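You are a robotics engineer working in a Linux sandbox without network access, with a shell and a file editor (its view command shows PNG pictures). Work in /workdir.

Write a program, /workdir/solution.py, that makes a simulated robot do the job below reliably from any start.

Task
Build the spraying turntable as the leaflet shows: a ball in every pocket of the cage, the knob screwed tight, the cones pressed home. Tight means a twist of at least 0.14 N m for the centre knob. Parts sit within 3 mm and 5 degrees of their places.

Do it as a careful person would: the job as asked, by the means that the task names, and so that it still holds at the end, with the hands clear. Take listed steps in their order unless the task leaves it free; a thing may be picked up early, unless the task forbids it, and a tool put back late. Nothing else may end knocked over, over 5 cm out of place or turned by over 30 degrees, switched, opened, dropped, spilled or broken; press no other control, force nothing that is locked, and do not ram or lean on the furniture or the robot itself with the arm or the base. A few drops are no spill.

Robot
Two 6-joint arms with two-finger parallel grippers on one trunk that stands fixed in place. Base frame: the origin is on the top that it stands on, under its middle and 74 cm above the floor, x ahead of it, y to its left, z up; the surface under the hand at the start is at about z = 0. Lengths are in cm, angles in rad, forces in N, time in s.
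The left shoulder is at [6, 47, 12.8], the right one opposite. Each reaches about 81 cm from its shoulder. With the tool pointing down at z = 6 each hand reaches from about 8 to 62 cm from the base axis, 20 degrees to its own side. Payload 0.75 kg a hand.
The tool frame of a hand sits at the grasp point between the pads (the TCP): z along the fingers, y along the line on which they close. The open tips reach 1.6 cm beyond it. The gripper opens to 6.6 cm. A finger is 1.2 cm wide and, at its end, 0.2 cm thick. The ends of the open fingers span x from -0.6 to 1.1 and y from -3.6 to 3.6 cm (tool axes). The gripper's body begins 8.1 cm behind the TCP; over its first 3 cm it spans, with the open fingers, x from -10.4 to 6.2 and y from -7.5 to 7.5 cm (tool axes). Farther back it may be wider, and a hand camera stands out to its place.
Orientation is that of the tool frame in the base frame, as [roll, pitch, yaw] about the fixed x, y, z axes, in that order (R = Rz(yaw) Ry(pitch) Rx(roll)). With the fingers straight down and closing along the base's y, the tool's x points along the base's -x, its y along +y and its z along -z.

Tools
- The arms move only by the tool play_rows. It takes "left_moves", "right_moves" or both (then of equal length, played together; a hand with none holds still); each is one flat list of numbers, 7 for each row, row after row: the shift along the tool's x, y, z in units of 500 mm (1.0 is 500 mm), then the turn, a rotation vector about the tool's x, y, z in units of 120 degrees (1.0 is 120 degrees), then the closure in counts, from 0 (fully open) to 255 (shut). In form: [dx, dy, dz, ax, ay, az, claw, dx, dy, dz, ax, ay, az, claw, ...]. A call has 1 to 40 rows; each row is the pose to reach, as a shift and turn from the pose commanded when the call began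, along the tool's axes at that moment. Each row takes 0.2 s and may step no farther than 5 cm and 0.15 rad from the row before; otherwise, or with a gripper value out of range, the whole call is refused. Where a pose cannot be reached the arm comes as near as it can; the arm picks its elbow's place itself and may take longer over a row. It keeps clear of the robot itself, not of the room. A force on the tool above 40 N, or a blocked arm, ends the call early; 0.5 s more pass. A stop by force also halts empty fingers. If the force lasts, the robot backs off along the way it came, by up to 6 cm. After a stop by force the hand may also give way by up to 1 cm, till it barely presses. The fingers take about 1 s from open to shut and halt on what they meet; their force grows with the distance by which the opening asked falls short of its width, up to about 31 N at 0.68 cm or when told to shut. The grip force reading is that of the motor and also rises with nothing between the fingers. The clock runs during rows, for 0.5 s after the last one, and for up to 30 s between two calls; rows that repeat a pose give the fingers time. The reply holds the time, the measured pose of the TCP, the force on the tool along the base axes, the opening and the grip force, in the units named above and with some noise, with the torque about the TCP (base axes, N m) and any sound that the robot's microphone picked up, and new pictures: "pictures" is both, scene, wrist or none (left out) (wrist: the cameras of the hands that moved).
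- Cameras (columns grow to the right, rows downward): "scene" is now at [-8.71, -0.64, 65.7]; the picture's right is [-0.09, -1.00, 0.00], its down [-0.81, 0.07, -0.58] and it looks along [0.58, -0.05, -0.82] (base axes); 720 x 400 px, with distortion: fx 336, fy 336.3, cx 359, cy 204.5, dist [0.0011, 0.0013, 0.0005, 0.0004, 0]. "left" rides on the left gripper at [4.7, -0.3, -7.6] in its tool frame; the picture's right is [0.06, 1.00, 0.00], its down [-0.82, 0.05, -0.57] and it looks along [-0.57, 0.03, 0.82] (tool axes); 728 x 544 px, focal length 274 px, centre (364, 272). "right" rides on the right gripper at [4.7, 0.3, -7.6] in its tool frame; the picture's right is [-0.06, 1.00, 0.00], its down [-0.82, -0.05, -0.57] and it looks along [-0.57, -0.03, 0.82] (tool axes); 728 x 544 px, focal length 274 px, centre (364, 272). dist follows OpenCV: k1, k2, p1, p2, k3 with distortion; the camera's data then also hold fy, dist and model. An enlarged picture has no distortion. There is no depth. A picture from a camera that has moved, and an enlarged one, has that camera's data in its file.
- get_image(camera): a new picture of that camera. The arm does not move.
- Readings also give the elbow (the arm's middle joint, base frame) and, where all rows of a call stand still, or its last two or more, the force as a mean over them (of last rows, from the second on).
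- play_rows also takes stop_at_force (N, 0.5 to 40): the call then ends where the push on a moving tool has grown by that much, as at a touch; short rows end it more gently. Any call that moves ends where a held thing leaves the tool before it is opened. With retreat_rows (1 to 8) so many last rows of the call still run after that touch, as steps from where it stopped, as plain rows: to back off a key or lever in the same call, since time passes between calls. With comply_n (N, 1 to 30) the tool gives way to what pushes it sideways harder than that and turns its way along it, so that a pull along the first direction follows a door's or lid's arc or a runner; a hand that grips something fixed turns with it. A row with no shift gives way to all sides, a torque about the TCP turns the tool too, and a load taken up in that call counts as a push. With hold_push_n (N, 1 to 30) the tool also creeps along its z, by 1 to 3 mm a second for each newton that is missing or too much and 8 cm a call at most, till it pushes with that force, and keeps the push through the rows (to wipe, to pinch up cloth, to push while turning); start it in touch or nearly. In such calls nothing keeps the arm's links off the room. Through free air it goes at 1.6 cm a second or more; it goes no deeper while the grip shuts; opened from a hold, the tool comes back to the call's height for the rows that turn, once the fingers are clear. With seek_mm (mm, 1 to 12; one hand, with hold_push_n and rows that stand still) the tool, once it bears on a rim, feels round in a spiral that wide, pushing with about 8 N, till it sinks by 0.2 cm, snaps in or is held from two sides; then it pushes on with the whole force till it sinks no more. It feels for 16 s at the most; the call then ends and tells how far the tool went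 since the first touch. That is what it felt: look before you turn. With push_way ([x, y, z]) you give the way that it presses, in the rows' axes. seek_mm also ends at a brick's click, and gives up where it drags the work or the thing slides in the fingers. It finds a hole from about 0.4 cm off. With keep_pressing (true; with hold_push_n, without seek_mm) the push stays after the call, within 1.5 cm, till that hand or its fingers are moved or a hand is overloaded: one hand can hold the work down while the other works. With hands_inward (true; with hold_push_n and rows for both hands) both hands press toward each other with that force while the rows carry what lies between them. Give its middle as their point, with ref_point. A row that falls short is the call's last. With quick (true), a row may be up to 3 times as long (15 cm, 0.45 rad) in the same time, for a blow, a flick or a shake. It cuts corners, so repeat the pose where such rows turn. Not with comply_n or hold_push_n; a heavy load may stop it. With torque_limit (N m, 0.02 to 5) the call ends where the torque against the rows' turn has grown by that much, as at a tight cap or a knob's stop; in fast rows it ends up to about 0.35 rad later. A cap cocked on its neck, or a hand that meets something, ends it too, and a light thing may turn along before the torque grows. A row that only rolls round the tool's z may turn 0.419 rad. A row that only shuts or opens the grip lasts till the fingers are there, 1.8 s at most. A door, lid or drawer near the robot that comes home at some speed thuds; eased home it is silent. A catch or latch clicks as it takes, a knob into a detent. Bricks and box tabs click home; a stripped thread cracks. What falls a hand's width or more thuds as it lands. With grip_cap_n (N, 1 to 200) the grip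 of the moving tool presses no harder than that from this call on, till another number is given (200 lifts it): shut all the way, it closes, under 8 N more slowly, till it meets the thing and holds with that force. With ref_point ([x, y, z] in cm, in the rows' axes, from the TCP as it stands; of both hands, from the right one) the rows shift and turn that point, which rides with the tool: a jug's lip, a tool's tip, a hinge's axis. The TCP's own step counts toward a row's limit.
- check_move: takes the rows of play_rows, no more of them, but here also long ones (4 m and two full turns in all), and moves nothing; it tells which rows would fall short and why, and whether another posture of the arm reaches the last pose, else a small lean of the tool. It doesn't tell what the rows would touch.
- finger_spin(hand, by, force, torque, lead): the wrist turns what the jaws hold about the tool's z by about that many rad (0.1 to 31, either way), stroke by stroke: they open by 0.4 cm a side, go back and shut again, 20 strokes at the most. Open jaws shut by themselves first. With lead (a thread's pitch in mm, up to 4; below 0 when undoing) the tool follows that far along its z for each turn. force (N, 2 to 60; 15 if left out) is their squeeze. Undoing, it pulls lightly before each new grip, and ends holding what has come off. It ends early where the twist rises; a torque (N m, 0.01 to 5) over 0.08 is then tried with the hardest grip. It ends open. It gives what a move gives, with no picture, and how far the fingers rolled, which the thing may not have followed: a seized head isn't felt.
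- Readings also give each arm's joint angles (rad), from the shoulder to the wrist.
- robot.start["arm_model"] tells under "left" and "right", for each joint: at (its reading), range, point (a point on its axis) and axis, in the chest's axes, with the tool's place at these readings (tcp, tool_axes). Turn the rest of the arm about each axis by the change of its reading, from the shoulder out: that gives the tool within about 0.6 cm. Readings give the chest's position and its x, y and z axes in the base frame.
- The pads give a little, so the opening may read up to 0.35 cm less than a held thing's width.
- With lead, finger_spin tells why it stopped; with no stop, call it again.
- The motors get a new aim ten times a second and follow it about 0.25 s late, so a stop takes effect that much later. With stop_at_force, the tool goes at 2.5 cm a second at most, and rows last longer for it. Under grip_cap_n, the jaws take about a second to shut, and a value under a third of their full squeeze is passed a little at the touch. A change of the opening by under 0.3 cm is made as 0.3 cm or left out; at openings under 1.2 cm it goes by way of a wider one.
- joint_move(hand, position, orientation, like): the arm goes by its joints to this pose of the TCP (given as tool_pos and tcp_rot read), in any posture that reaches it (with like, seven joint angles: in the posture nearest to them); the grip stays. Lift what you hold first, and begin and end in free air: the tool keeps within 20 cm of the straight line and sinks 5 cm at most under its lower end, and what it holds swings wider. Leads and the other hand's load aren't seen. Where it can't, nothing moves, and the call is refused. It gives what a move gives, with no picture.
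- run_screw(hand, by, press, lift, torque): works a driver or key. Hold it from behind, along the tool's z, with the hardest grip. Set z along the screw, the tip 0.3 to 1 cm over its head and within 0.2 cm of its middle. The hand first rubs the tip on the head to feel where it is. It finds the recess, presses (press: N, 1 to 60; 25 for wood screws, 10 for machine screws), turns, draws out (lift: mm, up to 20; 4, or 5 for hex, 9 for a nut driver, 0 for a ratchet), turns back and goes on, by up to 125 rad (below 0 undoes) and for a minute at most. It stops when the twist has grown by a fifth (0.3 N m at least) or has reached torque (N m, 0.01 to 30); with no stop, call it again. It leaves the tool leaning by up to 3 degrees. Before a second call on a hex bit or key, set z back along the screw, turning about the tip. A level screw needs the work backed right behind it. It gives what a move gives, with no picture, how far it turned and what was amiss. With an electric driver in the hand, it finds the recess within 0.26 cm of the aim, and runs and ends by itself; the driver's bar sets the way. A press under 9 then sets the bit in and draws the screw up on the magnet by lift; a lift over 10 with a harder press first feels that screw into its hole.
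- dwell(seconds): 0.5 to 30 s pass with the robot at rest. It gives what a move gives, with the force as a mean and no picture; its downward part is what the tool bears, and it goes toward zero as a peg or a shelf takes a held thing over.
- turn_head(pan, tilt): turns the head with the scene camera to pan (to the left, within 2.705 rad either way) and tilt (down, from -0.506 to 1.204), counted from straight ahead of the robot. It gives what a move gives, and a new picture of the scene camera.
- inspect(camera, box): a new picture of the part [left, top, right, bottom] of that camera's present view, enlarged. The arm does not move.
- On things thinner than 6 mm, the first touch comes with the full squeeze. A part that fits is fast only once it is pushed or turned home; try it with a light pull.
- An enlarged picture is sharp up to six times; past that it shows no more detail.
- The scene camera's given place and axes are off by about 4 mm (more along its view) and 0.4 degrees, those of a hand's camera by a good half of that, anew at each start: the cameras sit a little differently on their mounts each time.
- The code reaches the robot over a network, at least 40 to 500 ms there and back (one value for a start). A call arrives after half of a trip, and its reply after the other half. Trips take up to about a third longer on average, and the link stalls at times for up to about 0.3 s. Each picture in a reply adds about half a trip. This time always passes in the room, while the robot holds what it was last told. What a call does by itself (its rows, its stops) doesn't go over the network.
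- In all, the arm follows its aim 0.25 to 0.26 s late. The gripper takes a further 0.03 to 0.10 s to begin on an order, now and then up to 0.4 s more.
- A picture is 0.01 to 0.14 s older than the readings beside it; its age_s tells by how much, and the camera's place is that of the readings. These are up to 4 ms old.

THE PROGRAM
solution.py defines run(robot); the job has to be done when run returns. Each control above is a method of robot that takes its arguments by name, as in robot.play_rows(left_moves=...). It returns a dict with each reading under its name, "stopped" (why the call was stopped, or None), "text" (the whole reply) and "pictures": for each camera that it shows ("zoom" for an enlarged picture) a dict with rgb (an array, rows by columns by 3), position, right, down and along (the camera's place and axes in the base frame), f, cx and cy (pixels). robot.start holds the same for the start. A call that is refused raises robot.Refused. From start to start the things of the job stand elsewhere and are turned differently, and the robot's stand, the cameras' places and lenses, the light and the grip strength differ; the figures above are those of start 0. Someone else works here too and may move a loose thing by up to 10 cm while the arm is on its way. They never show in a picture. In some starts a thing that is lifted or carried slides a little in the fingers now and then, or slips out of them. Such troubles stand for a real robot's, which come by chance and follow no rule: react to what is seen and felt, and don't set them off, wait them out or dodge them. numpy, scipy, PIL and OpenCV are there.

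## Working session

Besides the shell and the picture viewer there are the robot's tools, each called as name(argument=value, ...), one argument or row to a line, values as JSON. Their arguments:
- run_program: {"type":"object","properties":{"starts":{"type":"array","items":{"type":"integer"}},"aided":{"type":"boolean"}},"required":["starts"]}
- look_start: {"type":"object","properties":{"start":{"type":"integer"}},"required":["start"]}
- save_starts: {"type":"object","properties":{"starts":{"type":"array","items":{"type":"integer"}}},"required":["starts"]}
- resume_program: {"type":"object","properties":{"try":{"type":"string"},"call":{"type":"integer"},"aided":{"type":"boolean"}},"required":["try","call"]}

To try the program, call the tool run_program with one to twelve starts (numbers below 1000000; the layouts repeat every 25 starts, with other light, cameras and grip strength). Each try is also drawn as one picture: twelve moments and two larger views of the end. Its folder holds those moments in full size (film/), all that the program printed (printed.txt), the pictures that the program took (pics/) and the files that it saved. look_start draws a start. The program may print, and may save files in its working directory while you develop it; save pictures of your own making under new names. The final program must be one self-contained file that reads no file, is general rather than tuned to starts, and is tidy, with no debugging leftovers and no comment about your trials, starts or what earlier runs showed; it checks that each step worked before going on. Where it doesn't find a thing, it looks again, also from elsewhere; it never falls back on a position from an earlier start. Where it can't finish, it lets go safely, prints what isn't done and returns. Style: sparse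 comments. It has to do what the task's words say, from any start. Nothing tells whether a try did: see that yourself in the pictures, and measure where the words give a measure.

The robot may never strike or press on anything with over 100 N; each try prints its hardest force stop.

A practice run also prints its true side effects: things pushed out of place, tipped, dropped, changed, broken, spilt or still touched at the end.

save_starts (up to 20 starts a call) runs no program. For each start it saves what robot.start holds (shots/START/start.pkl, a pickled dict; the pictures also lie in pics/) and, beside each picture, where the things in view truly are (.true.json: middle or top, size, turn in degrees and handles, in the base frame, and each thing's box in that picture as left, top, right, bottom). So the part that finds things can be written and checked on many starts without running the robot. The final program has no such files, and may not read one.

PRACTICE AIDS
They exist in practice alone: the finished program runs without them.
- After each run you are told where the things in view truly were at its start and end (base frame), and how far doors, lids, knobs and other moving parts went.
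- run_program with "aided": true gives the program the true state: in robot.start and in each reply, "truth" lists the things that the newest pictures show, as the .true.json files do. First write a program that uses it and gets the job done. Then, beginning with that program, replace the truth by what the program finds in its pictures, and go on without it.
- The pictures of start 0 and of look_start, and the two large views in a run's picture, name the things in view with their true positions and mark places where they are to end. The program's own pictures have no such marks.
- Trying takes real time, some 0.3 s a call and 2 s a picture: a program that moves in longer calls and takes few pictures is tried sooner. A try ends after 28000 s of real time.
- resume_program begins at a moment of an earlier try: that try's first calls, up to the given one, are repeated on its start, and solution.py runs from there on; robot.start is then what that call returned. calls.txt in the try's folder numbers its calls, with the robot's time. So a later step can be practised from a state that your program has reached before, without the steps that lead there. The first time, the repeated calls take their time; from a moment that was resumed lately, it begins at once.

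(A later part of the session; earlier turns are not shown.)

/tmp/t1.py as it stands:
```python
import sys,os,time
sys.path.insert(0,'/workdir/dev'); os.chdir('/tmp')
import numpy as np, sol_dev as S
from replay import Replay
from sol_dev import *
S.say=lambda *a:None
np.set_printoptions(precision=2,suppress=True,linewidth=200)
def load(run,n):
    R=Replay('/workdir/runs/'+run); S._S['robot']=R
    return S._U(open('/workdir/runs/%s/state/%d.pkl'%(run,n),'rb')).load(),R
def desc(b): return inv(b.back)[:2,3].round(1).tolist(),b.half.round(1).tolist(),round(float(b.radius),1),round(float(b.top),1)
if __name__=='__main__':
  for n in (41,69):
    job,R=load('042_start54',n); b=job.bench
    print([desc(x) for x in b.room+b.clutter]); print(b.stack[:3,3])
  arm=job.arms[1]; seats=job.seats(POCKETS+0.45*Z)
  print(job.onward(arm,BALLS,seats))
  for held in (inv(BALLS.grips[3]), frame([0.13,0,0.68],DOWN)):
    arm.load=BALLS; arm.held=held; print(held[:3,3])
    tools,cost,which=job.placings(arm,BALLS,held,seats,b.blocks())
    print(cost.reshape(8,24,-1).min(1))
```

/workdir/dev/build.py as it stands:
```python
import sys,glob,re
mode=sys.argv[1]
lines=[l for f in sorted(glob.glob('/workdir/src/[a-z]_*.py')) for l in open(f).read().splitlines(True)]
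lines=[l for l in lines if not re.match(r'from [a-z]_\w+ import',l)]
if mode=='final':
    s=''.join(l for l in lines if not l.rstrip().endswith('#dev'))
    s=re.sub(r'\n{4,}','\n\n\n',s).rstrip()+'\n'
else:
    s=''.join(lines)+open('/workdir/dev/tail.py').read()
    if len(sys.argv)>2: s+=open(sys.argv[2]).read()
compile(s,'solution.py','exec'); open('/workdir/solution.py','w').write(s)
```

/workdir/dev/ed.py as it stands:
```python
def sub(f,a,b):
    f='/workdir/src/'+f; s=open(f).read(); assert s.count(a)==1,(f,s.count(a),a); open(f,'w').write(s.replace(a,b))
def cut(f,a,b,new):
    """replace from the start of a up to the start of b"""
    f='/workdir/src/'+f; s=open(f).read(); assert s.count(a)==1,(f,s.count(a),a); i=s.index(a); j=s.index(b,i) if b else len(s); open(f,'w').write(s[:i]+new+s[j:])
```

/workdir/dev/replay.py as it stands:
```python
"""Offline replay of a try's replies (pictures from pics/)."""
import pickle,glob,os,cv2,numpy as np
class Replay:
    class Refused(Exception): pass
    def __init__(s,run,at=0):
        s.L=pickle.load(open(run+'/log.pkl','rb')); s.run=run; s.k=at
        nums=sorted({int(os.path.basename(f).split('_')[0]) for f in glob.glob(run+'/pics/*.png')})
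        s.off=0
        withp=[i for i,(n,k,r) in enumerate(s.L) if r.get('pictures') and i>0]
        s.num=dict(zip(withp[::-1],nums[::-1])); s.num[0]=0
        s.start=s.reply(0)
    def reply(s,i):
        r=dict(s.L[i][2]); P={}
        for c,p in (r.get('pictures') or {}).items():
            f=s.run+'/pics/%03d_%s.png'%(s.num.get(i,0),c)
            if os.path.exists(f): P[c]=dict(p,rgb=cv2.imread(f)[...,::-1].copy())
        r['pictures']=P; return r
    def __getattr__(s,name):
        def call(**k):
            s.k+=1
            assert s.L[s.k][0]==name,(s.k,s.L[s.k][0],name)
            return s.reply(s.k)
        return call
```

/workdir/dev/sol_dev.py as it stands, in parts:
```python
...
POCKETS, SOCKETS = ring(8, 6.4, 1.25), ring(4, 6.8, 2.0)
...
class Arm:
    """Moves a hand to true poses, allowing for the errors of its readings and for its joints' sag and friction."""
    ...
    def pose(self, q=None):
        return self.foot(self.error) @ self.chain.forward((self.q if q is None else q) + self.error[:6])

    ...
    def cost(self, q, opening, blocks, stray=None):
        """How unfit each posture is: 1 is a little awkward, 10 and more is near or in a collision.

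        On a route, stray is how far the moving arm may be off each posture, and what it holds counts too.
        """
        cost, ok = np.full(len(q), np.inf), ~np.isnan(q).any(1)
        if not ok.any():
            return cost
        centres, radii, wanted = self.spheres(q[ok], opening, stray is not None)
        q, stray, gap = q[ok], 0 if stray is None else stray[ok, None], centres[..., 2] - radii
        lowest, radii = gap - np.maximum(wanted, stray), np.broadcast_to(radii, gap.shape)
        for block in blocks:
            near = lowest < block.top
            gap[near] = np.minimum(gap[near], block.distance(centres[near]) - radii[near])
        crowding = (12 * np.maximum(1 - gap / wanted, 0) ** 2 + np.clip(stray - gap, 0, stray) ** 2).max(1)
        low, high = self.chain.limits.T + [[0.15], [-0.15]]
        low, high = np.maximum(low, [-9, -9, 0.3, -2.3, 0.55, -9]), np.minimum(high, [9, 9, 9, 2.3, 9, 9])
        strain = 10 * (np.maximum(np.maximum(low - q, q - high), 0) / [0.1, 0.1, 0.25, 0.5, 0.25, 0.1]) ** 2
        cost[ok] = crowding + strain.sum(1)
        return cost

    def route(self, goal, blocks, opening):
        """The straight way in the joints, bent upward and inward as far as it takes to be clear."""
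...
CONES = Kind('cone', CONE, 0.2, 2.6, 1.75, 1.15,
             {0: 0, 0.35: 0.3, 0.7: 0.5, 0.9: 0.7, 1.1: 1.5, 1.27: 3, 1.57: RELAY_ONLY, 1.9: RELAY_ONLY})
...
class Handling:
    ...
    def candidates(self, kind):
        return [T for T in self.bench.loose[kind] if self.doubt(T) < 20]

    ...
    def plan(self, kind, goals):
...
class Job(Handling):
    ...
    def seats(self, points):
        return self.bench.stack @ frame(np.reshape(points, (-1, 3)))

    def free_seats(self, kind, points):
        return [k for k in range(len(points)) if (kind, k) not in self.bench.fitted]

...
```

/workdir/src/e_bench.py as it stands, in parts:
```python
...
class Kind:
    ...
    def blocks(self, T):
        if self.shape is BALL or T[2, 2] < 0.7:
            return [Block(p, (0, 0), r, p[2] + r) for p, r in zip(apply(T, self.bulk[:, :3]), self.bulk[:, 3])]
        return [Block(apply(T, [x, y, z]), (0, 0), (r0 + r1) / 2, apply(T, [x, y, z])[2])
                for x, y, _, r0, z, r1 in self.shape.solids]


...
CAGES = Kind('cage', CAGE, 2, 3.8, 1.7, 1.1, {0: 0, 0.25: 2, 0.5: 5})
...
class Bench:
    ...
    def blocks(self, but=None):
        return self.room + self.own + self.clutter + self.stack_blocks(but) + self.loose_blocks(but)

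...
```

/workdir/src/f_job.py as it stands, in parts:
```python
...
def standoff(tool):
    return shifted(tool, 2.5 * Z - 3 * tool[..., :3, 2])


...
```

```bash
cd /workdir; cp dev/sol_dev.py /tmp/sol_old.py; python3 - <<'E' || exit
import sys; sys.path.insert(0,'dev')
from ed import *
sub('d_arm.py','''        crowding = (12 * np.maximum(1 - gap / wanted, 0) ** 2 + np.clip(stray - gap, 0, stray) ** 2).max(1)
''','''        crowding = 12 * np.maximum(1 - gap / wanted, 0) ** 2 + np.clip(stray - gap, 0, stray) ** 2
        tips, rest = crowding[:, :8].max(1), crowding[:, 8:].max(1)
''')
sub('d_arm.py','cost[ok] = crowding + strain.sum(1)','cost[ok] = np.maximum(tips, rest) + 0.5 * np.minimum(tips, rest) + strain.sum(1)')
E
python3 dev/build.py dev; cp solution.py dev/sol_dev.py; cat > /tmp/t6.py <<'E'
from t1 import *
import glob, sol_old as O
new=Arm.cost
for run in sorted(glob.glob('/workdir/runs/'+sys.argv[1])):
    name=os.path.basename(run); L=[l.split() for l in open(run+'/log.txt')]; line=name[4:]
    for n in [int(w[0]) for w in L if w[1:3]==['=====','cone']][::2]:
        job,R=load(name,n); free=job.free_seats(CONES,SOCKETS)
        if not free or not job.candidates(CONES): continue
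        res=[]
        for f in (O.Arm.cost,new):
            Arm.cost=f; S.say=lambda *a:res.append(a[2]) if a[0]=='plan' else None
            try: job.plan(CONES,job.seats(SOCKETS[free]))
            except Setback: res.append(99)
        line+=' %.1f/%.1f'%tuple(res)
    print(line,flush=True)
E
cd /tmp; (timeout 550 python3 t6.py "042_*" > a.txt 2>&1 & timeout 550 python3 t6.py "035_*" > b.txt 2>&1; wait); cat a.txt b.txt | tail -30
```

```text
start104 3.4/3.4 3.5/3.5 1.0/1.0 12.8/13.9
start119 1.4/1.4 1.0/1.0 0.8/0.8 1.2/1.2
start37 2.3/2.3 8.1/8.1 1.0/1.0 24.2/24.2
start38 1.5/1.5 1.4/1.4 1.9/1.9 1.1/1.1
start43 1.5/1.5 1.6/1.6 3.4/3.4 3.2/3.2
start44 1.4/1.4 1.0/1.0 0.8/0.8 1.3/1.3
start45 1.5/1.5 0.9/0.9 1.7/1.7 5.9/5.9
start46 1.6/1.6 2.5/2.5 2.9/2.9 5.0/6.7
start48 3.2/3.2 1.2/1.2 1.1/1.1 14.8/14.8
start49 0.7/0.7 1.7/1.7 1.2/1.2 15.9/15.9
start50 5.0/5.0 8.3/8.3 4.0/4.0 12.3/12.5
start54 3.7/3.7 4.5/4.5 1.2/1.2 12.2/13.7
start23 3.4/3.4 1.1/1.1 1.1/1.1 13.0/13.0
start39 1.5/1.5 1.5/1.5 1.4/1.4
start40 0.7/0.7 1.6/1.6 2.1/2.1 5.2/5.2
start41 2.5/2.5 3.1/3.1 1.7/1.7
start42 1.7/1.7 2.4/2.4 1.0/1.0 12.7/19.4
start47 1.6/1.6 7.0/7.0 2.4/2.5 18.5/18.5
start53 2.4/2.4 2.6/2.6 3.8/3.8 0.9/0.9
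start55 1.9/1.9 1.9/1.9 3.2/3.2 3.3/3.3
start57 0.7/0.7 1.5/1.5 4.5/4.6 1.4/1.4
start58 0.7/0.7 0.1/0.1 0.9/0.9 3.6/3.6
start61 1.6/1.6 1.6/1.6 8.6/8.6 8.6/8.6
start62 2.3/2.3 8.2/8.2 1.1/1.1 26.9/26.9
```

```bash
cd /tmp; cat > t7.py <<'E'
from t1 import *
job,R=load('042_start54',41); b=job.bench
arm,part,grip,_=job.plan(CAGES,job.seats(1.4*Z)); S.say=print
p=arm.route(standoff(part@grip),b.blocks(),5.6); print(arm.q,arm.pose()[:3,3])
c=arm.cost(p,5.6,b.blocks()); c0=arm.cost(p,5.6,[])
for k in range(0,40,3): print(p[k],arm.pose(p[k])[:3,3],'%.1f %.1f'%(c[k],c0[k]))
E
python3 t7.py; cd /workdir; grep -h "^[0-9]* route" runs/04[12]_start*/log.txt | sed 's/\[[^]]*\]//g' | awk '{c=$4; b=c<1?0:c<5?1:c<20?5:c<50?20:c<200?50:200; n[b]++} END{for(k in n) print k,n[k]}' | sort -n; grep "^[0-9]* route" runs/04[12]_start*/log.txt | sed -e 's/  */ /g' | awk '{s=$0; gsub(/\[[^]]*\]/,"",s); split(s,w," "); if (w[4]>50) print}' | cut -c6-140
```

```text
route right [16.99 12.02  8.11] 972.1361238475365 [ 1.48  0.94  0.57 -0.25  1.51 -2.07]
[ 1.51 -0.04  2.09 -0.7   1.13 -1.35] [ 19.87 -15.69  12.55]
[ 1.51 -0.03  2.09 -0.7   1.13 -1.36] [ 19.87 -15.63  12.56] 0.0 0.0
[ 1.51 -0.01  2.05 -0.69  1.14 -1.37] [ 19.85 -14.81  12.71] 0.0 0.0
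[ 1.51  0.04  1.98 -0.66  1.15 -1.41] [ 19.8  -13.05  12.97] 0.0 0.0
[ 1.51  0.11  1.87 -0.63  1.18 -1.46] [ 19.71 -10.5   13.24] 0.0 0.0
[ 1.5   0.2   1.73 -0.59  1.22 -1.52] [19.56 -7.36 13.4 ] 0.8 0.0
[ 1.5   0.3   1.56 -0.54  1.26 -1.6 ] [19.34 -3.88 13.32] 45.0 0.0
[ 1.5   0.41  1.39 -0.49  1.3  -1.68] [19.06 -0.34 12.94] 90.9 0.0
[ 1.49  0.53  1.21 -0.44  1.35 -1.77] [18.71  2.99 12.28] 78.4 0.0
[ 1.49  0.64  1.04 -0.39  1.39 -1.85] [18.32  5.89 11.41] 50.5 0.0
[ 1.48  0.74  0.88 -0.34  1.43 -1.92] [17.93  8.24 10.45] 19.6 0.0
[ 1.48  0.82  0.75 -0.3   1.47 -1.98] [17.56  9.98  9.53] 4.2 0.0
[ 1.48  0.89  0.65 -0.27  1.49 -2.03] [17.26 11.15  8.77] 0.2 0.0
[ 1.48  0.93  0.59 -0.25  1.51 -2.06] [17.06 11.81  8.28] 0.0 0.0
[ 1.48  0.94  0.57 -0.25  1.51 -2.07] [16.99 12.02  8.11] 0.0 0.0
0 1047
1 157
5 4
20 5
200 1
042_start54/log.txt:41 route right [16.99 12.02 8.11] 972.14 [ 1.48 0.94 0.57 -0.25 1.51 -2.07]
```

```bash
cd /workdir && ls && wc -l src/*.py && cat dev/build.py && cat src/d_arm.py
```

```text
dev
m1.png
m2.png
pics
runs
shots
solution.py
src
src_bak1
src_bak2
src_bak3
src_bak4
start0
   79 src/a_geometry.py
  298 src/b_vision.py
  254 src/c_finding.py
  324 src/d_arm.py
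  277 src/e_bench.py
  608 src/f_job.py
 1840 total
import sys,glob,re
mode=sys.argv[1]
lines=[l for f in sorted(glob.glob('/workdir/src/[a-z]_*.py')) for l in open(f).read().splitlines(True)]
lines=[l for l in lines if not re.match(r'from [a-z]_\w+ import',l)]
if mode=='final':
    s=''.join(l for l in lines if not l.rstrip().endswith('#dev'))
    s=re.sub(r'\n{4,}','\n\n\n',s).rstrip()+'\n'
else:
    s=''.join(lines)+open('/workdir/dev/tail.py').read()
    if len(sys.argv)>2: s+=open(sys.argv[2]).read()
compile(s,'solution.py','exec'); open('/workdir/solution.py','w').write(s)
from c_finding import *  #dev


# ---------------------------------------------------------------- the arms

FULL_WIDTH, STRAY = 6.6, 2.5
ERROR_SPREAD = np.repeat([0.05, 0.7, 0.012, 0.25, 0.005], [6, 3, 3, 3, 3])
FRICTION = np.array([0.003, 0.014, 0.003, 0.002, 0.002, 0.002])
PRESLIDE = np.array([0.002, 0.004, 0.008, 0.004, 0.008, 0.003])
STIFFNESS = np.array([90, 240, 240, 78, 37, 10]) * 100.0

# Spheres that cover a hand: x, y, z, radius and wanted clearance. A finger's y counts from its pad.
FINGER = [(x, *rest) for xs, *rest in [((0.05, 0.6), 0.15, 1.3, 0.3, 0.35), ((-0.15, 0.75), 0.5, 0, 0.5, 0.5),
                                       ((-0.6, 1), 1.1, -2, 0.85, 0.7), ((-1.6, 0, 1.7), 1.8, -4.4, 1.35, 0.8),
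                                       ((-0.9, 0.9), 1.9, -6.5, 1.3, 0.9)] for x in xs]
PALM = [(x, side * y, -8.8, 1.7, 1.2) for w, y in ((0.6, 6.5), (1.1, 4), (1.6, 1.3)) for x in (-w, w) for side in (-1, 1)]
PALM += [(4.8, 0, -8.3, 1.3, 1.2), (-5, 0, -11, 2.4, 1.5), (-8.8, -1, -11, 2.4, 1.2), (-8.8, 1, -11, 2.4, 1.2),
         (0, 0, -13, 3.8, 1.5), (0, 0, -19, 4, 1.5)]


class Chain:
    """A six-joint arm with a spherical wrist, measured off the robot's own arm model."""

    def __init__(self, start, name):
        model, used, chest = start['arm_model'][name], [0, 1, 3, 4, 5, 6], np.array(start['chest axes']).T
        at, self.limits = np.array(model['at'])[used], np.array(model['range'])[used]
        point = np.array(model['point'])[used] @ chest.T + start['chest position']
        axis = unit(np.array(model['axis'])[used] @ chest.T)
        upper, fore = point[2] - point[1], point[4] - point[2]
        hand = chest @ model['tcp'] + start['chest position'] - point[4]
        ahead = np.cross(axis[1], Z)
        self.shoulder, self.upper, self.fore, self.hand = point[1], norm(upper), norm(fore), norm(hand)
        self.signs = np.sign([axis[0, 2], 1, 1, axis[3] @ fore, 1, axis[5] @ hand])
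        self.lean = np.arctan2(upper @ ahead, upper[2]) - at[1]
        self.bend = np.arctan2(fore @ ahead, fore[2]) - at[1] - at[2]

    def links(self, q):
        """Tool pose, joint axes and points on them, for one posture or many."""
        a = np.moveaxis(q * self.signs, -1, 0)
        R1 = about(Z, a[0])
        R2, R3 = R1 @ about(Y, a[1] + self.lean), R1 @ about(Y, a[1] + a[2] + self.bend)
        R4 = R3 @ about(Z, a[3])
        R5 = R4 @ about(Y, a[4])
        elbow = self.shoulder + self.upper * R2[..., 2]
        wrist, shoulder = elbow + self.fore * R3[..., 2], self.shoulder + 0 * elbow
        axes = np.stack([R1[..., 2], R1[..., 1], R1[..., 1], R3[..., 2], R4[..., 1], R5[..., 2]], -2)
        tool = frame(wrist + self.hand * R5[..., 2], R5 @ about(Z, a[5]))
        return tool, axes * self.signs[:, None], np.stack([shoulder, shoulder, elbow, wrist, wrist, wrist], -2)

    def forward(self, q):
        return self.links(q)[0]

    def levers(self, q):
        """How fast each joint raises the tool."""
        tool, axes, points = self.links(q)
        return np.cross(axes, tool[..., None, :3, 3] - points)[..., 2]

    def inverse(self, T):
        """The posture with the elbow up and the wrist bent down; NaN out of reach."""
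        R = T[..., :3, :3]
        w = T[..., :3, 3] - self.hand * R[..., 2] - self.shoulder
        heading = np.arctan2(w[..., 1], w[..., 0])
        cos = (norm(w) ** 2 - self.upper ** 2 - self.fore ** 2) / (2 * self.upper * self.fore)
        knee = np.arccos(np.clip(cos, -1, 1))
        rise = np.arccos(unit(w)[..., 2]) - np.arctan2(self.fore * np.sin(knee), self.upper + self.fore * np.cos(knee))
        M = np.swapaxes(about(Z, heading) @ about(Y, rise + knee), -1, -2) @ R
        q = np.stack([heading, rise - self.lean, knee + self.lean - self.bend, np.arctan2(M[..., 1, 2], M[..., 0, 2]),
                      np.arccos(np.clip(M[..., 2, 2], -1, 1)), np.arctan2(M[..., 2, 1], -M[..., 2, 0])], -1)
        return np.where((abs(cos) < 1)[..., None], q * self.signs, np.nan)


class Arm:
    """Moves a hand to true poses, allowing for the errors of its readings and for its joints' sag and friction."""

    def __init__(self, robot, name):
        self.robot, self.name, self.chain = robot, name, Chain(robot.start, name)
        self.error, self.error_cov, self.sightings = np.zeros(18), np.diag(ERROR_SPREAD ** 2), []
        self.claw, self.load, self.held, self.gains = 0, None, None, 1.0
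        self.parked, self.command_known = False, False
        self.note(robot.start)
        self.command, self.way, self.trim = self.q, np.zeros(6), np.zeros(6)
        self.camera = inv(self.chain.forward(self.q)) @ camera_pose(robot.start['pictures'][name])
        self.sag, self.evidence = np.array([0, 0.018, 0.008, 0.04, 0.028, 0]), np.full(6, 0.3)

    def note(self, reply):
        rotation = Rotation.from_euler('xyz', reply[self.name + '_tcp_rot']).as_matrix()
        self.q = self.chain.inverse(frame(reply[self.name + '_tool_pos'], rotation))
        if np.isnan(self.q).any():
            self.q = np.delete(reply[self.name + '_joint angles'], 2)
        self.heard = str(reply.get('heard', ''))
        self.width, self.force, self.moment = (np.array(reply[self.name + k]) for k in ('_width', '_ft_force', '_moment'))

    # The readings are off by an offset of each joint, of the arm's foot and of the camera on its mount.

    def foot(self, error):
        return frame(self.chain.shoulder) @ untwist(error[6:12]) @ frame(-self.chain.shoulder)

    def pose(self, q=None):
        return self.foot(self.error) @ self.chain.forward((self.q if q is None else q) + self.error[:6])

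    def posture(self, T):
        return (self.chain.inverse(inv(self.foot(self.error)) @ T) - self.error[:6] + np.pi) % (2 * np.pi) - np.pi

    def camera_model(self, q):
        """Where the camera's mount is in these postures, and how that changes with the errors."""
        def mount(e):
            return self.foot(e) @ self.chain.forward(q + e[:6]) @ untwist(e[12:])

        here = mount(self.error)
        return here, np.stack([twist(inv(here) @ mount(self.error + 1e-4 * e)) / 1e-4 for e in np.eye(18)], -1)

    def learn(self, hand):
        """Refit the errors with one more sighting of the hand's true pose."""
        floor = np.diag(np.repeat([0.03, 0.0015], 3) ** 2)
        self.sightings.append((self.q, hand.T @ untwist(self.error[12:]), inv(np.linalg.cholesky(hand.cov + floor))))
        q, seen, root = (np.array(a) for a in zip(*self.sightings))
        for step in range(6):
            here, J = self.camera_model(q)
            miss = (root @ twist(inv(here) @ seen)[..., None])[..., 0]
            weight = 1 / np.sqrt(1 + (miss ** 2).sum(1) / 15 * min(step, 1))[:, None]
            A, prior = (root @ J * weight[..., None]).reshape(-1, 18), ERROR_SPREAD ** -2
            self.error_cov = inv(A.T @ A + np.diag(prior))
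            self.error = self.error + self.error_cov @ (A.T @ (miss * weight).ravel() - prior * self.error)
        say('learn', self.name, (miss ** 2).sum(1), self.error[:6] * 1e3, self.error[12:15])  #dev

    def look(self, spread=(0,) * 6):
        """A picture from the hand, and the hand as a body that carries it."""
        picture = self.robot.get_image(camera=self.name)['pictures'][self.name]
        read = camera_pose(picture) @ inv(self.camera)
        hand = Body(self.pose(), spread)
        return View(picture, hand, read @ inv(untwist(self.error[12:])), self.gains), hand

    # Moving.

    def follow(self, path, pace=3.5, rest=0):
        """Go through these postures, with the command leading each joint by what it sags and sticks."""
        ways = []
        for step in np.diff(np.r_[[self.q], path], axis=0):
            self.way = np.clip(self.way + 2 * step / PRESLIDE, -1, 1)
            ways.append(self.way)
        sag = self.sag / 50 + (self.load.weight if self.load else 0) / STIFFNESS
        lead = sag * self.chain.levers(path) + FRICTION * ways + self.trim
        self.play(np.r_[[self.command], path + lead], pace, rest)

    def play(self, commands, pace, rest):
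        poses = self.chain.forward(commands)
        steps = twist(inv(poses[:-1]) @ poses[1:])
        time = np.r_[0, np.cumsum(np.maximum(norm(steps[:, :3]) / pace, norm(steps[:, 3:]) / 0.13) + 1e-9)]
        knots = np.arange(int(time[-1] + 1) + 2)
        speed = np.minimum(np.minimum(knots[1:], knots[:0:-1]), 2)
        when = np.cumsum(np.r_[speed, np.zeros(rest)]) / speed.sum() * time[-1]
        rows = np.array([np.interp(when, time, joint) for joint in commands.T]).T
        for k in range(0, len(rows), 40):
            self.send(rows[k:k + 40])

    def send(self, commands, **options):
        """Play these postures as rows. False where a torque limit ended them."""
        moves = twist(inv(self.chain.forward(self.command)) @ self.chain.forward(commands))
        rows = np.c_[moves[:, :3] / 50, moves[:, 3:] / np.radians(120), np.full(len(moves), self.claw)]
        self.parked = False
        reply = self.robot.play_rows(**{self.name + '_moves': rows.ravel().tolist()}, **options)
        self.note(reply)
        stop = reply['stopped'] or 'out of reach' * ('out of reach' in reply['text'])
        self.command, self.command_known = (self.q, False) if stop else (commands[-1], self.command_known)
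        if stop and 'torque grew' not in stop:
            raise Setback(f'the {self.name} arm {stop}')
        return not stop

    def wrist(self):
        return self.command[5] * self.chain.signs[5]

    def roll(self, to, step=0.4, **options):
        """Turn the wrist alone to this angle about the tool's z. False where a torque limit ended that."""
        span = abs(to - self.wrist())
        angles = np.linspace(self.wrist(), to, int(span / step) + 2)[1:] * self.chain.signs[5]
        rows = np.c_[np.tile(self.command[:5], (len(angles), 1)), angles]
        return all(self.send(chunk, **options) for chunk in np.array_split(rows, int(span / 2.8) + 1))

    def torque(self):
        """The wrist's torque about the tool's axis, as a mean at rest."""
        self.send(np.tile(self.command, (4, 1)))
        return -self.moment @ self.pose()[:3, 2]

    def jump(self, T):
        """Go by the joints to this pose as read, which also makes the command known."""
        angles = Rotation.from_matrix(T[:3, :3]).as_euler('xyz')
        q = self.chain.inverse(T)
        self.note(self.robot.joint_move(hand=self.name, position=T[:3, 3].tolist(), orientation=angles.tolist(),
                                        like=np.insert(q, 2, 0).tolist()))
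        self.command, self.command_known = q, True

    def straight(self, start, goal, n=8):
        turned = twist(inv(start) @ goal)[3:]
        t = np.arange(1, n + 1)[:, None] / n
        path = self.posture(frame(start[:3, 3] + t * (goal - start)[:3, 3], start[:3, :3] @ turn(t * turned)))
        if not (abs(np.diff(np.r_[[self.posture(start)], path], axis=0)) < 0.6).all():
            raise Setback('a pose is out of reach')
        return path

    def go(self, goal, pace=1.5):
        self.follow(self.straight(self.pose(), goal), pace)

    def rise(self, height, pace=1.5):
        """Go straight up, or by the shoulder alone where the arm is too stretched for that."""
        goal = shifted(self.pose(), height * Z)
        if self.posture(goal)[2] > 0.2:
            return self.go(goal, pace)
        self.follow(self.q + np.eye(6)[1:2] * height / self.chain.levers(self.q)[1], pace)

    def correct(self, goal, gain=0.6):
        self.trim = np.clip(self.trim + gain * (self.posture(goal) - self.q), -0.035, 0.035)

    def travel(self, path):
        self.trim = np.zeros(6)
        self.follow(path)
        levers, miss = self.chain.levers(self.q) / 50, np.clip(path[-1] - self.q, -0.015, 0.015)
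        say('arrive', self.name, 1e3 * (path[-1] - self.q), self.way, 1e3 * self.sag, self.load and self.load.name, levers)  #dev
        if self.load is None and self.command_known:
            self.evidence += levers ** 2
            self.sag += levers * miss / self.evidence
        self.trim = 0.5 * miss

    def miss(self, goal):
        """How far the held part, or else the point between the fingertips, is from where it would be at the goal."""
        point = self.held[:3, 3] if self.load else 1.5 * Z
        return apply(goal, point) - apply(self.pose(), point)

    def settle(self, goal, across, height=0.15, tries=6):
        """Go to a pose close by, and nudge the hand till it is there."""
        for _ in range(tries):
            miss = self.miss(goal)
            if norm(miss[:2]) < across and abs(miss[2]) < height:
                return True
            aim = shifted(goal, -miss[2] * Z) if abs(miss[2]) < height * 0.6 else goal
            self.go(aim, 1.0)
            say('   settle', self.miss(goal) * 10, 1e3 * (self.posture(aim) - self.q))  #dev
            self.correct(aim)
        return False

    def enter(self, mouth, depth):
        """Lower the held part that deep past the pose of first touch, by the shoulder alone, which holds the line best."""
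        q, shoulder = self.posture(mouth), np.eye(6)[1]
        dip = shoulder / -self.chain.levers(q)[1]
        self.settle(self.pose(q - 0.35 * dip), 0.06, 0.2, 5)
        say('   hover', self.miss(mouth) * 10)  #dev
        level = self.command + FRICTION * (1 - self.way) * shoulder - self.miss(mouth)[2] * dip
        self.way[1] = 1
        for sunk in depth + np.array([-0.05, 0.3, 0.6]):
            self.play(np.array([self.command, level + sunk * dip]), 0.5, 2)
            say('   enter', sunk, self.miss(mouth) * 10, self.force)  #dev
            if self.miss(mouth)[2] > depth:
                return True
        return False

    def press(self, at, force):
        """Lead the joints so that the hand bears straight down on what it touches, on the line through this pose."""
        q = self.posture(shifted(at, -self.miss(at)[2] * Z))
        self.follow((q - force * self.chain.levers(q) / STIFFNESS)[None], 0.5, 3)
        say('   press', force, self.force, self.miss(at) * 10, 1e3 * (q - self.q), self.width, self.heard)  #dev

    def holding(self):
        return -0.6 < self.width - self.load.width < 0.3

    def set_opening(self, width):
        self.claw = int(np.clip(255 * (1 - width / FULL_WIDTH), 0, 255))

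    def grip(self, width):
        self.set_opening(width)
        self.send(self.command[None])

    # The room that the arm takes.

    def spheres(self, q, opening, loaded=False):
        """Centres, radii and wanted clearances of spheres that cover the arm and what it holds."""
        hand = [(x, side * (opening / 2 + y), *rest) for x, y, *rest in FINGER for side in (-1, 1)] + PALM
        if loaded and self.load:
            hand += [(*p, r, 1.2) for p, r in zip(apply(self.held, self.load.bulk[:, :3]), self.load.bulk[:, 3])]
        hand = np.array(hand)
        tool, axes, points = self.chain.links(q + self.error[:6])
        elbow, wrist, upper = points[:, 2], points[:, 3], points[:, 2] - points[:, 1]
        links = [elbow - 0.2 * np.cross(axes[:, 1], upper)] + [elbow + t * (wrist - elbow) for t in (0.25, 0.5, 0.75)]
        centres = np.concatenate([hand[:, :3] @ np.swapaxes(tool[:, :3, :3], 1, 2) + tool[:, None, :3, 3], np.stack(links, 1)], 1)
        return apply(self.foot(self.error), centres), np.r_[hand[:, 3], [3.5] * 4], np.r_[hand[:, 4], [1.5] * 4]

    def cost(self, q, opening, blocks, stray=None):
        """How unfit each posture is: 1 is a little awkward, 10 and more is near or in a collision.

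        On a route, stray is how far the moving arm may be off each posture, and what it holds counts too.
        """
        cost, ok = np.full(len(q), np.inf), ~np.isnan(q).any(1)
        if not ok.any():
            return cost
        centres, radii, wanted = self.spheres(q[ok], opening, stray is not None)
        q, stray, gap = q[ok], 0 if stray is None else stray[ok, None], centres[..., 2] - radii
        lowest, radii = gap - np.maximum(wanted, stray), np.broadcast_to(radii, gap.shape)
        for block in blocks:
            near = lowest < block.top
            gap[near] = np.minimum(gap[near], block.distance(centres[near]) - radii[near])
        crowding = 12 * np.maximum(1 - gap / wanted, 0) ** 2 + np.clip(stray - gap, 0, stray) ** 2
        tips, rest = crowding[:, :8].max(1), crowding[:, 8:].max(1)
        low, high = self.chain.limits.T + [[0.15], [-0.15]]
        low, high = np.maximum(low, [-9, -9, 0.3, -2.3, 0.55, -9]), np.minimum(high, [9, 9, 9, 2.3, 9, 9])
        strain = 10 * (np.maximum(np.maximum(low - q, q - high), 0) / [0.1, 0.1, 0.25, 0.5, 0.25, 0.1]) ** 2
        cost[ok] = np.maximum(tips, rest) + 0.5 * np.minimum(tips, rest) + strain.sum(1)
        return cost

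    def route(self, goal, blocks, opening):
        """The straight way in the joints, bent upward and inward as far as it takes to be clear."""
        phase = np.linspace(0, np.pi, 41)[1:, None]
        direct = self.q + (1 - np.cos(phase)) / 2 * (self.posture(goal) - self.q)
        if np.isnan(direct).any():
            raise Setback('a pose is out of reach')
        poses, bump = self.pose(direct), np.minimum(2 * np.sin(phase), 1)
        inward = unit((self.chain.shoulder - poses[:, :3, 3]) * [1, 1, 0])
        stray = np.minimum(0.5 * np.minimum(apart(self.pose(), poses), apart(goal, poses)), STRAY)
        best, least = direct, np.inf
        for lift, pull in [(0, 0)] + [(a, b) for a in (0, 2.5, 5, 9, 14, 20) for b in (0, 5, 12) if a or b]:
            path = self.posture(shifted(poses, bump * (lift * Z + pull * inward))) if lift or pull else direct
            if 0.15 * (lift + pull) < least and (abs(np.diff(np.r_[[self.q], path], axis=0)) < 0.6).all():
                cost = self.cost(path, opening, blocks, stray).sum() + 0.15 * (lift + pull)
                if cost < least:
                    best, least = path, cost
        say('route', self.name, goal[:3, 3], least, best[-1])  #dev
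        return best
```

```bash
cd /workdir && cat src/e_bench.py
```

```text
from d_arm import *  #dev


# ---------------------------------------------------------------- the bench: what lies where

SPINS = frame(R=about(Z, around(24)))
RELAY_ONLY = 50


class Kind:
    """A kind of part: its shape, its width in the grip, and how awkward each lean of the hand is on it.

    A lean that costs RELAY_ONLY or more can fetch the part but cannot fit it.
    """

    def __init__(self, name, shape, weight, width, middle, depth, leans):
        self.name, self.shape, self.weight, self.width, self.middle = name, shape, weight, width, middle * Z
        self.depth, self.opening = depth, width + 1.8
        self.leans = np.array(sorted({s * a for a in leans for s in (-1, 1)}))
        self.awkward = np.array([leans[abs(a)] for a in self.leans], float)
        deeper = {CONE: 0.25, KNOB: -0.4}.get(shape, 0) * abs(np.sin(self.leans))
        off_axis = 0.25 * ((self.leans != 0) | (shape is not KNOB))
        self.grips = frame(self.middle, about(Y, self.leans) @ DOWN) @ frame(np.outer(deeper - depth, Z) - np.outer(off_axis, X))
        if shape is BALL:
            self.bulk = np.array([[0, 0, 0, BALL.radius]])
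        elif shape.solids[0, 3] > 5:
            plate = np.concatenate([ring(int(3 * r) + 1, r, 0.5) for r in np.linspace(0, shape.solids[0, 3] - 0.5, 5)])
            self.bulk = np.c_[plate, np.full(len(plate), 0.5)]
        else:
            self.bulk = np.array([[0, 0, z, r] for z, r in ((0.5, 0.5), (1.75, 1.3), (3.2, 1), (4.6, 0.5))]
                                 if shape is CONE else [[0, 0, 1.5, 1.6]])

    def blocks(self, T):
        if self.shape is BALL or T[2, 2] < 0.7:
            return [Block(p, (0, 0), r, p[2] + r) for p, r in zip(apply(T, self.bulk[:, :3]), self.bulk[:, 3])]
        return [Block(apply(T, [x, y, z]), (0, 0), (r0 + r1) / 2, apply(T, [x, y, z])[2])
                for x, y, _, r0, z, r1 in self.shape.solids]


BASES = Kind('base', BASE, 10, 1.5, 0, 0, {0: 0})
CAGES = Kind('cage', CAGE, 2, 3.8, 1.7, 1.1, {0: 0, 0.25: 2, 0.5: 5})
PLATTERS = Kind('platter', PLATTER, 4, 3.8, 1.8, 1.0, {0: 0, 0.25: 2, 0.5: 5})
BALLS = Kind('ball', BALL, 0.6, 2.5, 0, 1.05, {0: 0, 0.25: 0.4, 0.5: 1.2, 0.75: 3})
KNOBS = Kind('knob', KNOB, 0.2, 3.15, 1.0, 1.0,
             {0: 0, 0.3: RELAY_ONLY, 0.55: RELAY_ONLY + 2, 0.8: RELAY_ONLY + 4, 2.35: RELAY_ONLY + 6})
CONES = Kind('cone', CONE, 0.2, 2.6, 1.75, 1.15,
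             {0: 0, 0.35: 0.3, 0.7: 0.5, 0.9: 0.7, 1.1: 1.5, 1.27: 3, 1.57: RELAY_ONLY, 1.9: RELAY_ONLY})
SEAT = {BASES: 0.0, CAGES: 1.4, PLATTERS: 3.9}
LOWEST = {(KNOBS, 0): 2.8 * Z, **{(CONES, k): socket - PEG * Z for k, socket in enumerate(SOCKETS)}}


def levelled(T, z):
    return frame([*T[:2, 3], z], swing(T[:3, 2], Z) @ T[:3, :3])


class Bench:
    """What the head's camera tells of the room, the loose parts and the turntable as far as it is built."""

    def __init__(self, robot):
        self.robot, self.gains, self.camera, self.pans = robot, 1.0, None, [0.0, -0.25, 0.25]
        self.room, self.clutter, self.loose = [], [], {}
        self.top, self.stack, self.fitted = BASES, None, {}
        self.own = [Block((0, 0), (0, 0), 6, 70)]
        for name in ('left', 'right'):
            shoulder = Chain(robot.start, name).shoulder
            self.own += [Block(shoulder, (0, 0), 12.5, 2.5), Block(shoulder, (0, 0), 8.5, 14)]

    def view(self, picture):
        return View(picture, self.camera, self.camera.prior, self.gains)

    def enlarge(self, low, high):
        """An enlargement between two corners, given as directions from the head's camera."""
        wide, size = self.wide, np.array(self.wide['rgb'].shape[1::-1])
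        half = size * np.clip(max((high - low) * wide['f'] / size), 1 / 6, 1) / 2
        middle = np.clip((low + high) / 2 * wide['f'] + [wide['cx'], wide['cy']], half, size - half)
        box = np.r_[middle - half, middle + half].round().astype(int).tolist()
        return self.view(self.robot.inspect(camera='scene', box=box)['pictures']['zoom'])

    def close_up(self, points):
        q = apply(inv(camera_pose(self.wide)), points)
        return self.enlarge((q[:, :2] / q[:, 2:]).min(0), (q[:, :2] / q[:, 2:]).max(0))

    def stack_view(self):
        return self.close_up(self.stack[:3, 3] + np.r_[ring(12, 10.5, -1), ring(12, 8.5, 6)])

    def panorama(self):
        self.wide = self.robot.turn_head(pan=self.pans[0], tilt=0.95)['pictures']['scene']
        if self.camera is None:
            self.camera = Body(frame(self.wide['position']))
            gains = TopView(self.view(self.wide)).gains
            self.gains = gains / gains.mean()
        view, corner, tile = self.view(self.wide), np.array([-0.98, -0.31]), np.array([0.72, 0.4])
        corners = [corner + [0.66 * i, 0.37 * j] for i in range(3) for j in range(2)]
        view.paste([self.enlarge(c, c + tile) for c in corners], corner, np.array([2.04, 0.77]), 1000)
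        return view

    def fit_disc(self, view, shape, guess):
        """A disc's pose near a guess, and the share of its edges that agree."""
        height = 1.0 if self.stack is None else 0.0
        T = best_fit([view], shape, [guess], (2, 2, height, 0, 0, 0), (14, 9, 6))[1]
        return best_fit([view], shape, [spin(view, shape, T)], resting_spread(shape, height=height), (5, 4, 3, 2, 2))

    def find_disc(self, top, kind, z):
        fits = [self.fit_disc(top.view, kind.shape, frame(top.view.at_height(p, z + 1) - Z)) for p in top.discs(kind.shape)]
        share, T = max(fits, key=lambda f: f[0], default=(0, None))
        say('disc', kind.name, share, T[:3, 3] if share else None)  #dev
        return T if share > 0.35 else None

    def waiting(self):
        return [kind for kind in SEAT if SEAT[kind] > SEAT[self.top]]

    def survey(self):
        """Find everything anew. The arms have to be out of the way."""
        view = self.panorama()
        top = TopView(view)
        self.room = top.walls()
        top.rule_out(self.room)
        self.room += top.leaflets()
        top.rule_out(self.room[2:])
        if self.stack is not None and self.waiting():  # the next disc may be on the post already
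            kind = self.waiting()[0]
            T = self.find_disc(top, kind, SEAT[kind])
            if T is not None and norm((T - self.stack)[:2, 3]) < 1:
                self.cover(kind, T)
        discs = {k: self.find_disc(top, k, SEAT[k] * (k is self.top)) for k in [self.top] + self.waiting()}
        discs = {kind: T for kind, T in discs.items() if T is not None}
        if self.top not in discs:
            self.pans.append(self.pans.pop(0))
            raise Setback(f'the {self.top.name} cannot be seen')
        if self.stack is None:
            discs = self.align_camera(view, discs)
            top = TopView(view)
            top.rule_out(self.room)
        self.restack(discs[self.top])
        self.check_seats()
        self.loose = {k: [discs[k]] if k in discs else [] for k in self.waiting()}
        top.rule_out(self.own + self.stack_blocks() + self.loose_blocks())
        self.clutter = top.clutter()
        self.loose.update({kind: self.find_small(top, kind) for kind in (BALLS, KNOBS, CONES)})
        say('survey', self.stack[:3, 3], {k.name: np.array([T[:3, 3] for T in v]) for k, v in self.loose.items()})  #dev
        show('survey', view, [(k.shape, Body(T)) for k, v in self.loose.items() for T in v] + [(self.top.shape, Body(self.stack))])  #dev

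    def align_camera(self, view, discs):
        """Correct the camera's given pose by the discs that lie flat on the table; gives their poses then."""
        bodies = {k: Body(levelled(T, 0), resting_spread(k.shape)) for k, T in discs.items()}
        self.camera.spread[:] = np.repeat([0.4, 0.007], 3)
        fit([(view, k.shape, body) for k, body in bodies.items()])
        self.camera.spread[:] = 0
        return {k: body.T for k, body in bodies.items()}

    def find_small(self, top, kind):
        if kind is CONES:
            return top.cones([b for b in self.clutter if b.top <= BLOCK_TOP])
        return [self.resting(top.view, kind, T) for T in (top.balls(self.stack[:3, 3]) if kind is BALLS else top.knobs())]

    def strays(self, kind):
        """Parts that lie loose on the top disc, found as if its plate were the table."""
        view, plate, blocks = self.panorama(), self.top.blocks(self.stack)[0], self.stack_blocks()
        view.body = Body(shifted(view.body.world(), -plate.top * Z))
        top = TopView(view)
        for block in blocks:
            block.top -= plate.top + 0.1
        top.rule_out(blocks)
        top.free &= plate.distance(top.points) < 0
        found = self.find_small(top, kind)
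        show('strays', view, [(kind.shape, Body(T)) for T in found])  #dev
        return [shifted(T, plate.top * Z) for T in found]

    def resting(self, view, kind, T, earlier=None):
        """A ball's or the knob's pose along the line of sight, on the table or on a board.

        Where the head saw it earlier, the two lines of sight should meet at that height.
        """
        low = BALL.radius if kind is BALLS else T[2, 3]
        options = [(0, view.at_height(T[:3, 3], low))]
        for board in [b for b in self.clutter if b.top <= BLOCK_TOP]:
            point = view.at_height(T[:3, 3], board.top + 0.92 * low)
            options.append((max(board.distance(point * [1, 1, 0]), -1), point))
        if earlier is not None:
            head = self.view(self.wide)
            options.append((0.5, view.at_height(T[:3, 3], earlier[2, 3])))
            options = [(doubt + min(norm(head.at_height(earlier[:3, 3], p[2]) - p), 2.5), p) for doubt, p in options]
        return frame(min(options, key=lambda o: o[0])[1], T)

    def restack(self, T):
        """Take the top disc's new pose, in the turn nearest to the one it had."""
        options = levelled(T, SEAT[self.top]) @ frame(R=about(Z, around(self.top.shape.symmetry)))
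        self.stack = options[0 if self.stack is None else (options[:, :3, 0] @ self.stack[:3, 0]).argmax()]

    def cover(self, kind, T):
        self.top, self.stack, self.fitted = kind, levelled(T, SEAT[kind]), {}

    def watch(self):
        """Follow the top disc in a close picture, as far as the arms let it be seen."""
        view, was = self.stack_view(), self.stack
        T = best_fit([view], self.top.shape, [was], UPRIGHT, (14, 9, 6))[1]
        body = Body(spin(view, self.top.shape, T), resting_spread(self.top.shape))
        share = fit(self.stack_sights(view, body), (5, 4, 3, 2, 2))[0]
        say('watch', share, twist(inv(was) @ body.T) * np.repeat([10, 57], 3))  #dev
        if share > 0.3:
            self.restack(body.T)
        return view

    def check_seats(self):
        """See which seats of the top disc are taken, and how high the knob and the cones stand."""
        view, self.fitted = self.watch(), {}
        if self.top is CAGES:
            for k, pocket in enumerate(POCKETS):
                centre = apply(self.stack, pocket)
                brow = centre + 0.8 * unit(np.cross(np.cross(view.eye() - centre, Z), view.eye() - centre))
                r, _, b = view.colours(brow, 0.08, 0.16)
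                say('   pocket', k, np.median(b / r))  #dev
                if np.median(b / r) < 1.9:
                    self.fitted[BALLS, k] = frame(pocket)
        if self.top is PLATTERS:
            for key, lowest in LOWEST.items():
                kind = key[0]
                r, g, b = view.colours(apply(self.stack, lowest + kind.middle + 0.3 * Z), 0.3, 0.6)
                guesses = [frame(lowest + z * Z) for z in (0, 0.35, 0.7)]
                share, T = best_fit([view], kind.shape, guesses, (0.1, 0.1, 0.5, 0.03, 0.03, 0), (6, 4, 2, 2), Body(self.stack))
                say('   seat', kind.name, key[1], share, (T[:3, 3] - lowest) * 10, np.median(b / r), np.median(g))  #dev
                if share > 0.4 and (np.median(b / r) < 0.5 if kind is CONES else np.median(g) < 90):
                    self.fitted[key] = T
        show('seats', view, [(k.shape, Body(self.stack @ T)) for (k, _), T in self.fitted.items()] + [(self.top.shape, Body(self.stack))])  #dev

    def proud(self, key):
        """How far the knob or a cone stands above its lowest place."""
        return self.fitted[key][2, 3] - LOWEST[key][2] if key in self.fitted else np.inf

    def stack_sights(self, view, body, *blockers):
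        parts = [(kind.shape, Body(T, parent=body)) for (kind, _), T in self.fitted.items()]
        marks = [(view, GLEAM_IN_CAGE if shape is BALL else shape, at, blockers) for shape, at in parts if shape is not KNOB]
        return [(view, self.top.shape, body, parts + list(blockers))] + marks

    def stack_blocks(self, but=None):
        blocks = BASES.blocks(frame(self.stack[:3, 3] * [1, 1, 0])) + self.top.blocks(self.stack)
        return blocks + self.blocks_of([(kind, self.stack @ T) for (kind, _), T in self.fitted.items()], but)

    def loose_blocks(self, but=None):
        return self.blocks_of([(kind, T) for kind, poses in self.loose.items() for T in poses], but)

    def blocks_of(self, parts, but):
        return [b for kind, T in parts if but is None or norm((T - but)[:3, 3]) > 0.5 for b in kind.blocks(T)]

    def blocks(self, but=None):
        return self.room + self.own + self.clutter + self.stack_blocks(but) + self.loose_blocks(but)

    def remove(self, kind, part):
        self.loose[kind] = [T for T in self.loose[kind] if T is not part]

    def recognise(self, view, kind, part, least):
        """The part's pose in a close picture, or None where it is no longer there."""
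        if kind is BALLS:
            sights = {look: slide(view, look, part, 1.5) for look in (GLEAM, BALL)}
            look = GLEAM if sights[GLEAM][0] > sights[BALL][0] - 0.1 else BALL
            score, T = sights[look]
            share, T = best_fit([view], look, [self.resting(view, kind, T, part)], UPRIGHT, (4, 3))
            say('ball seen', score, share, T[:3, 3] - part[:3, 3], look is GLEAM)  #dev
            return T if score > 0.43 else None
        rests, middle = [], apply(part, 2.45 * Z if kind is CONES else kind.middle)
        if kind is CONES:
            rests = cone_rests(middle[2] > 2)
        if kind is KNOBS:
            rests = [T for T in [np.eye(4), *KNOB_ON_RIM] if T[:3, 2] @ part[:3, 2] > -0.3]
        fits = []
        for guess in [part] + [shifted(T, (middle - apply(T @ inv(part), middle)) * [1, 1, 0]) for T in rests]:
            if kind is CONES and max(guess[:3, 2] @ part[:3, 2], guess[2, 2]) < 0.75 and max(f[0] for f in fits) > 0.6:
                continue
            T = slide(view, kind.shape, guess, 1.5)[1]
            foot = view.at_height(apply(T, kind.middle), apply(guess, kind.middle)[2])
            carrier = Body(frame(foot), resting_spread(kind.shape, guess, *((0.3, 0.02) if kind in SEAT else (0.12, 0))))
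            body = Body(frame(-guess[:3, :3] @ kind.middle, guess), parent=carrier)
            fits.append((fit([(view, kind.shape, body)], (14, 8, 5, 3, 2, 2))[0], body.world()))
        share, T = max(fits, key=lambda f: f[0] + 0.15 * (kind is KNOBS and f is fits[0]))
        T = knob_way_up(view, T) if kind is KNOBS else T
        say(kind.name, 'seen', share, T[:3, 3] - part[:3, 3], T[:3, 2], part[:3, 2], np.array([f[0] for f in fits]))  #dev
        return T if share > least else None
```

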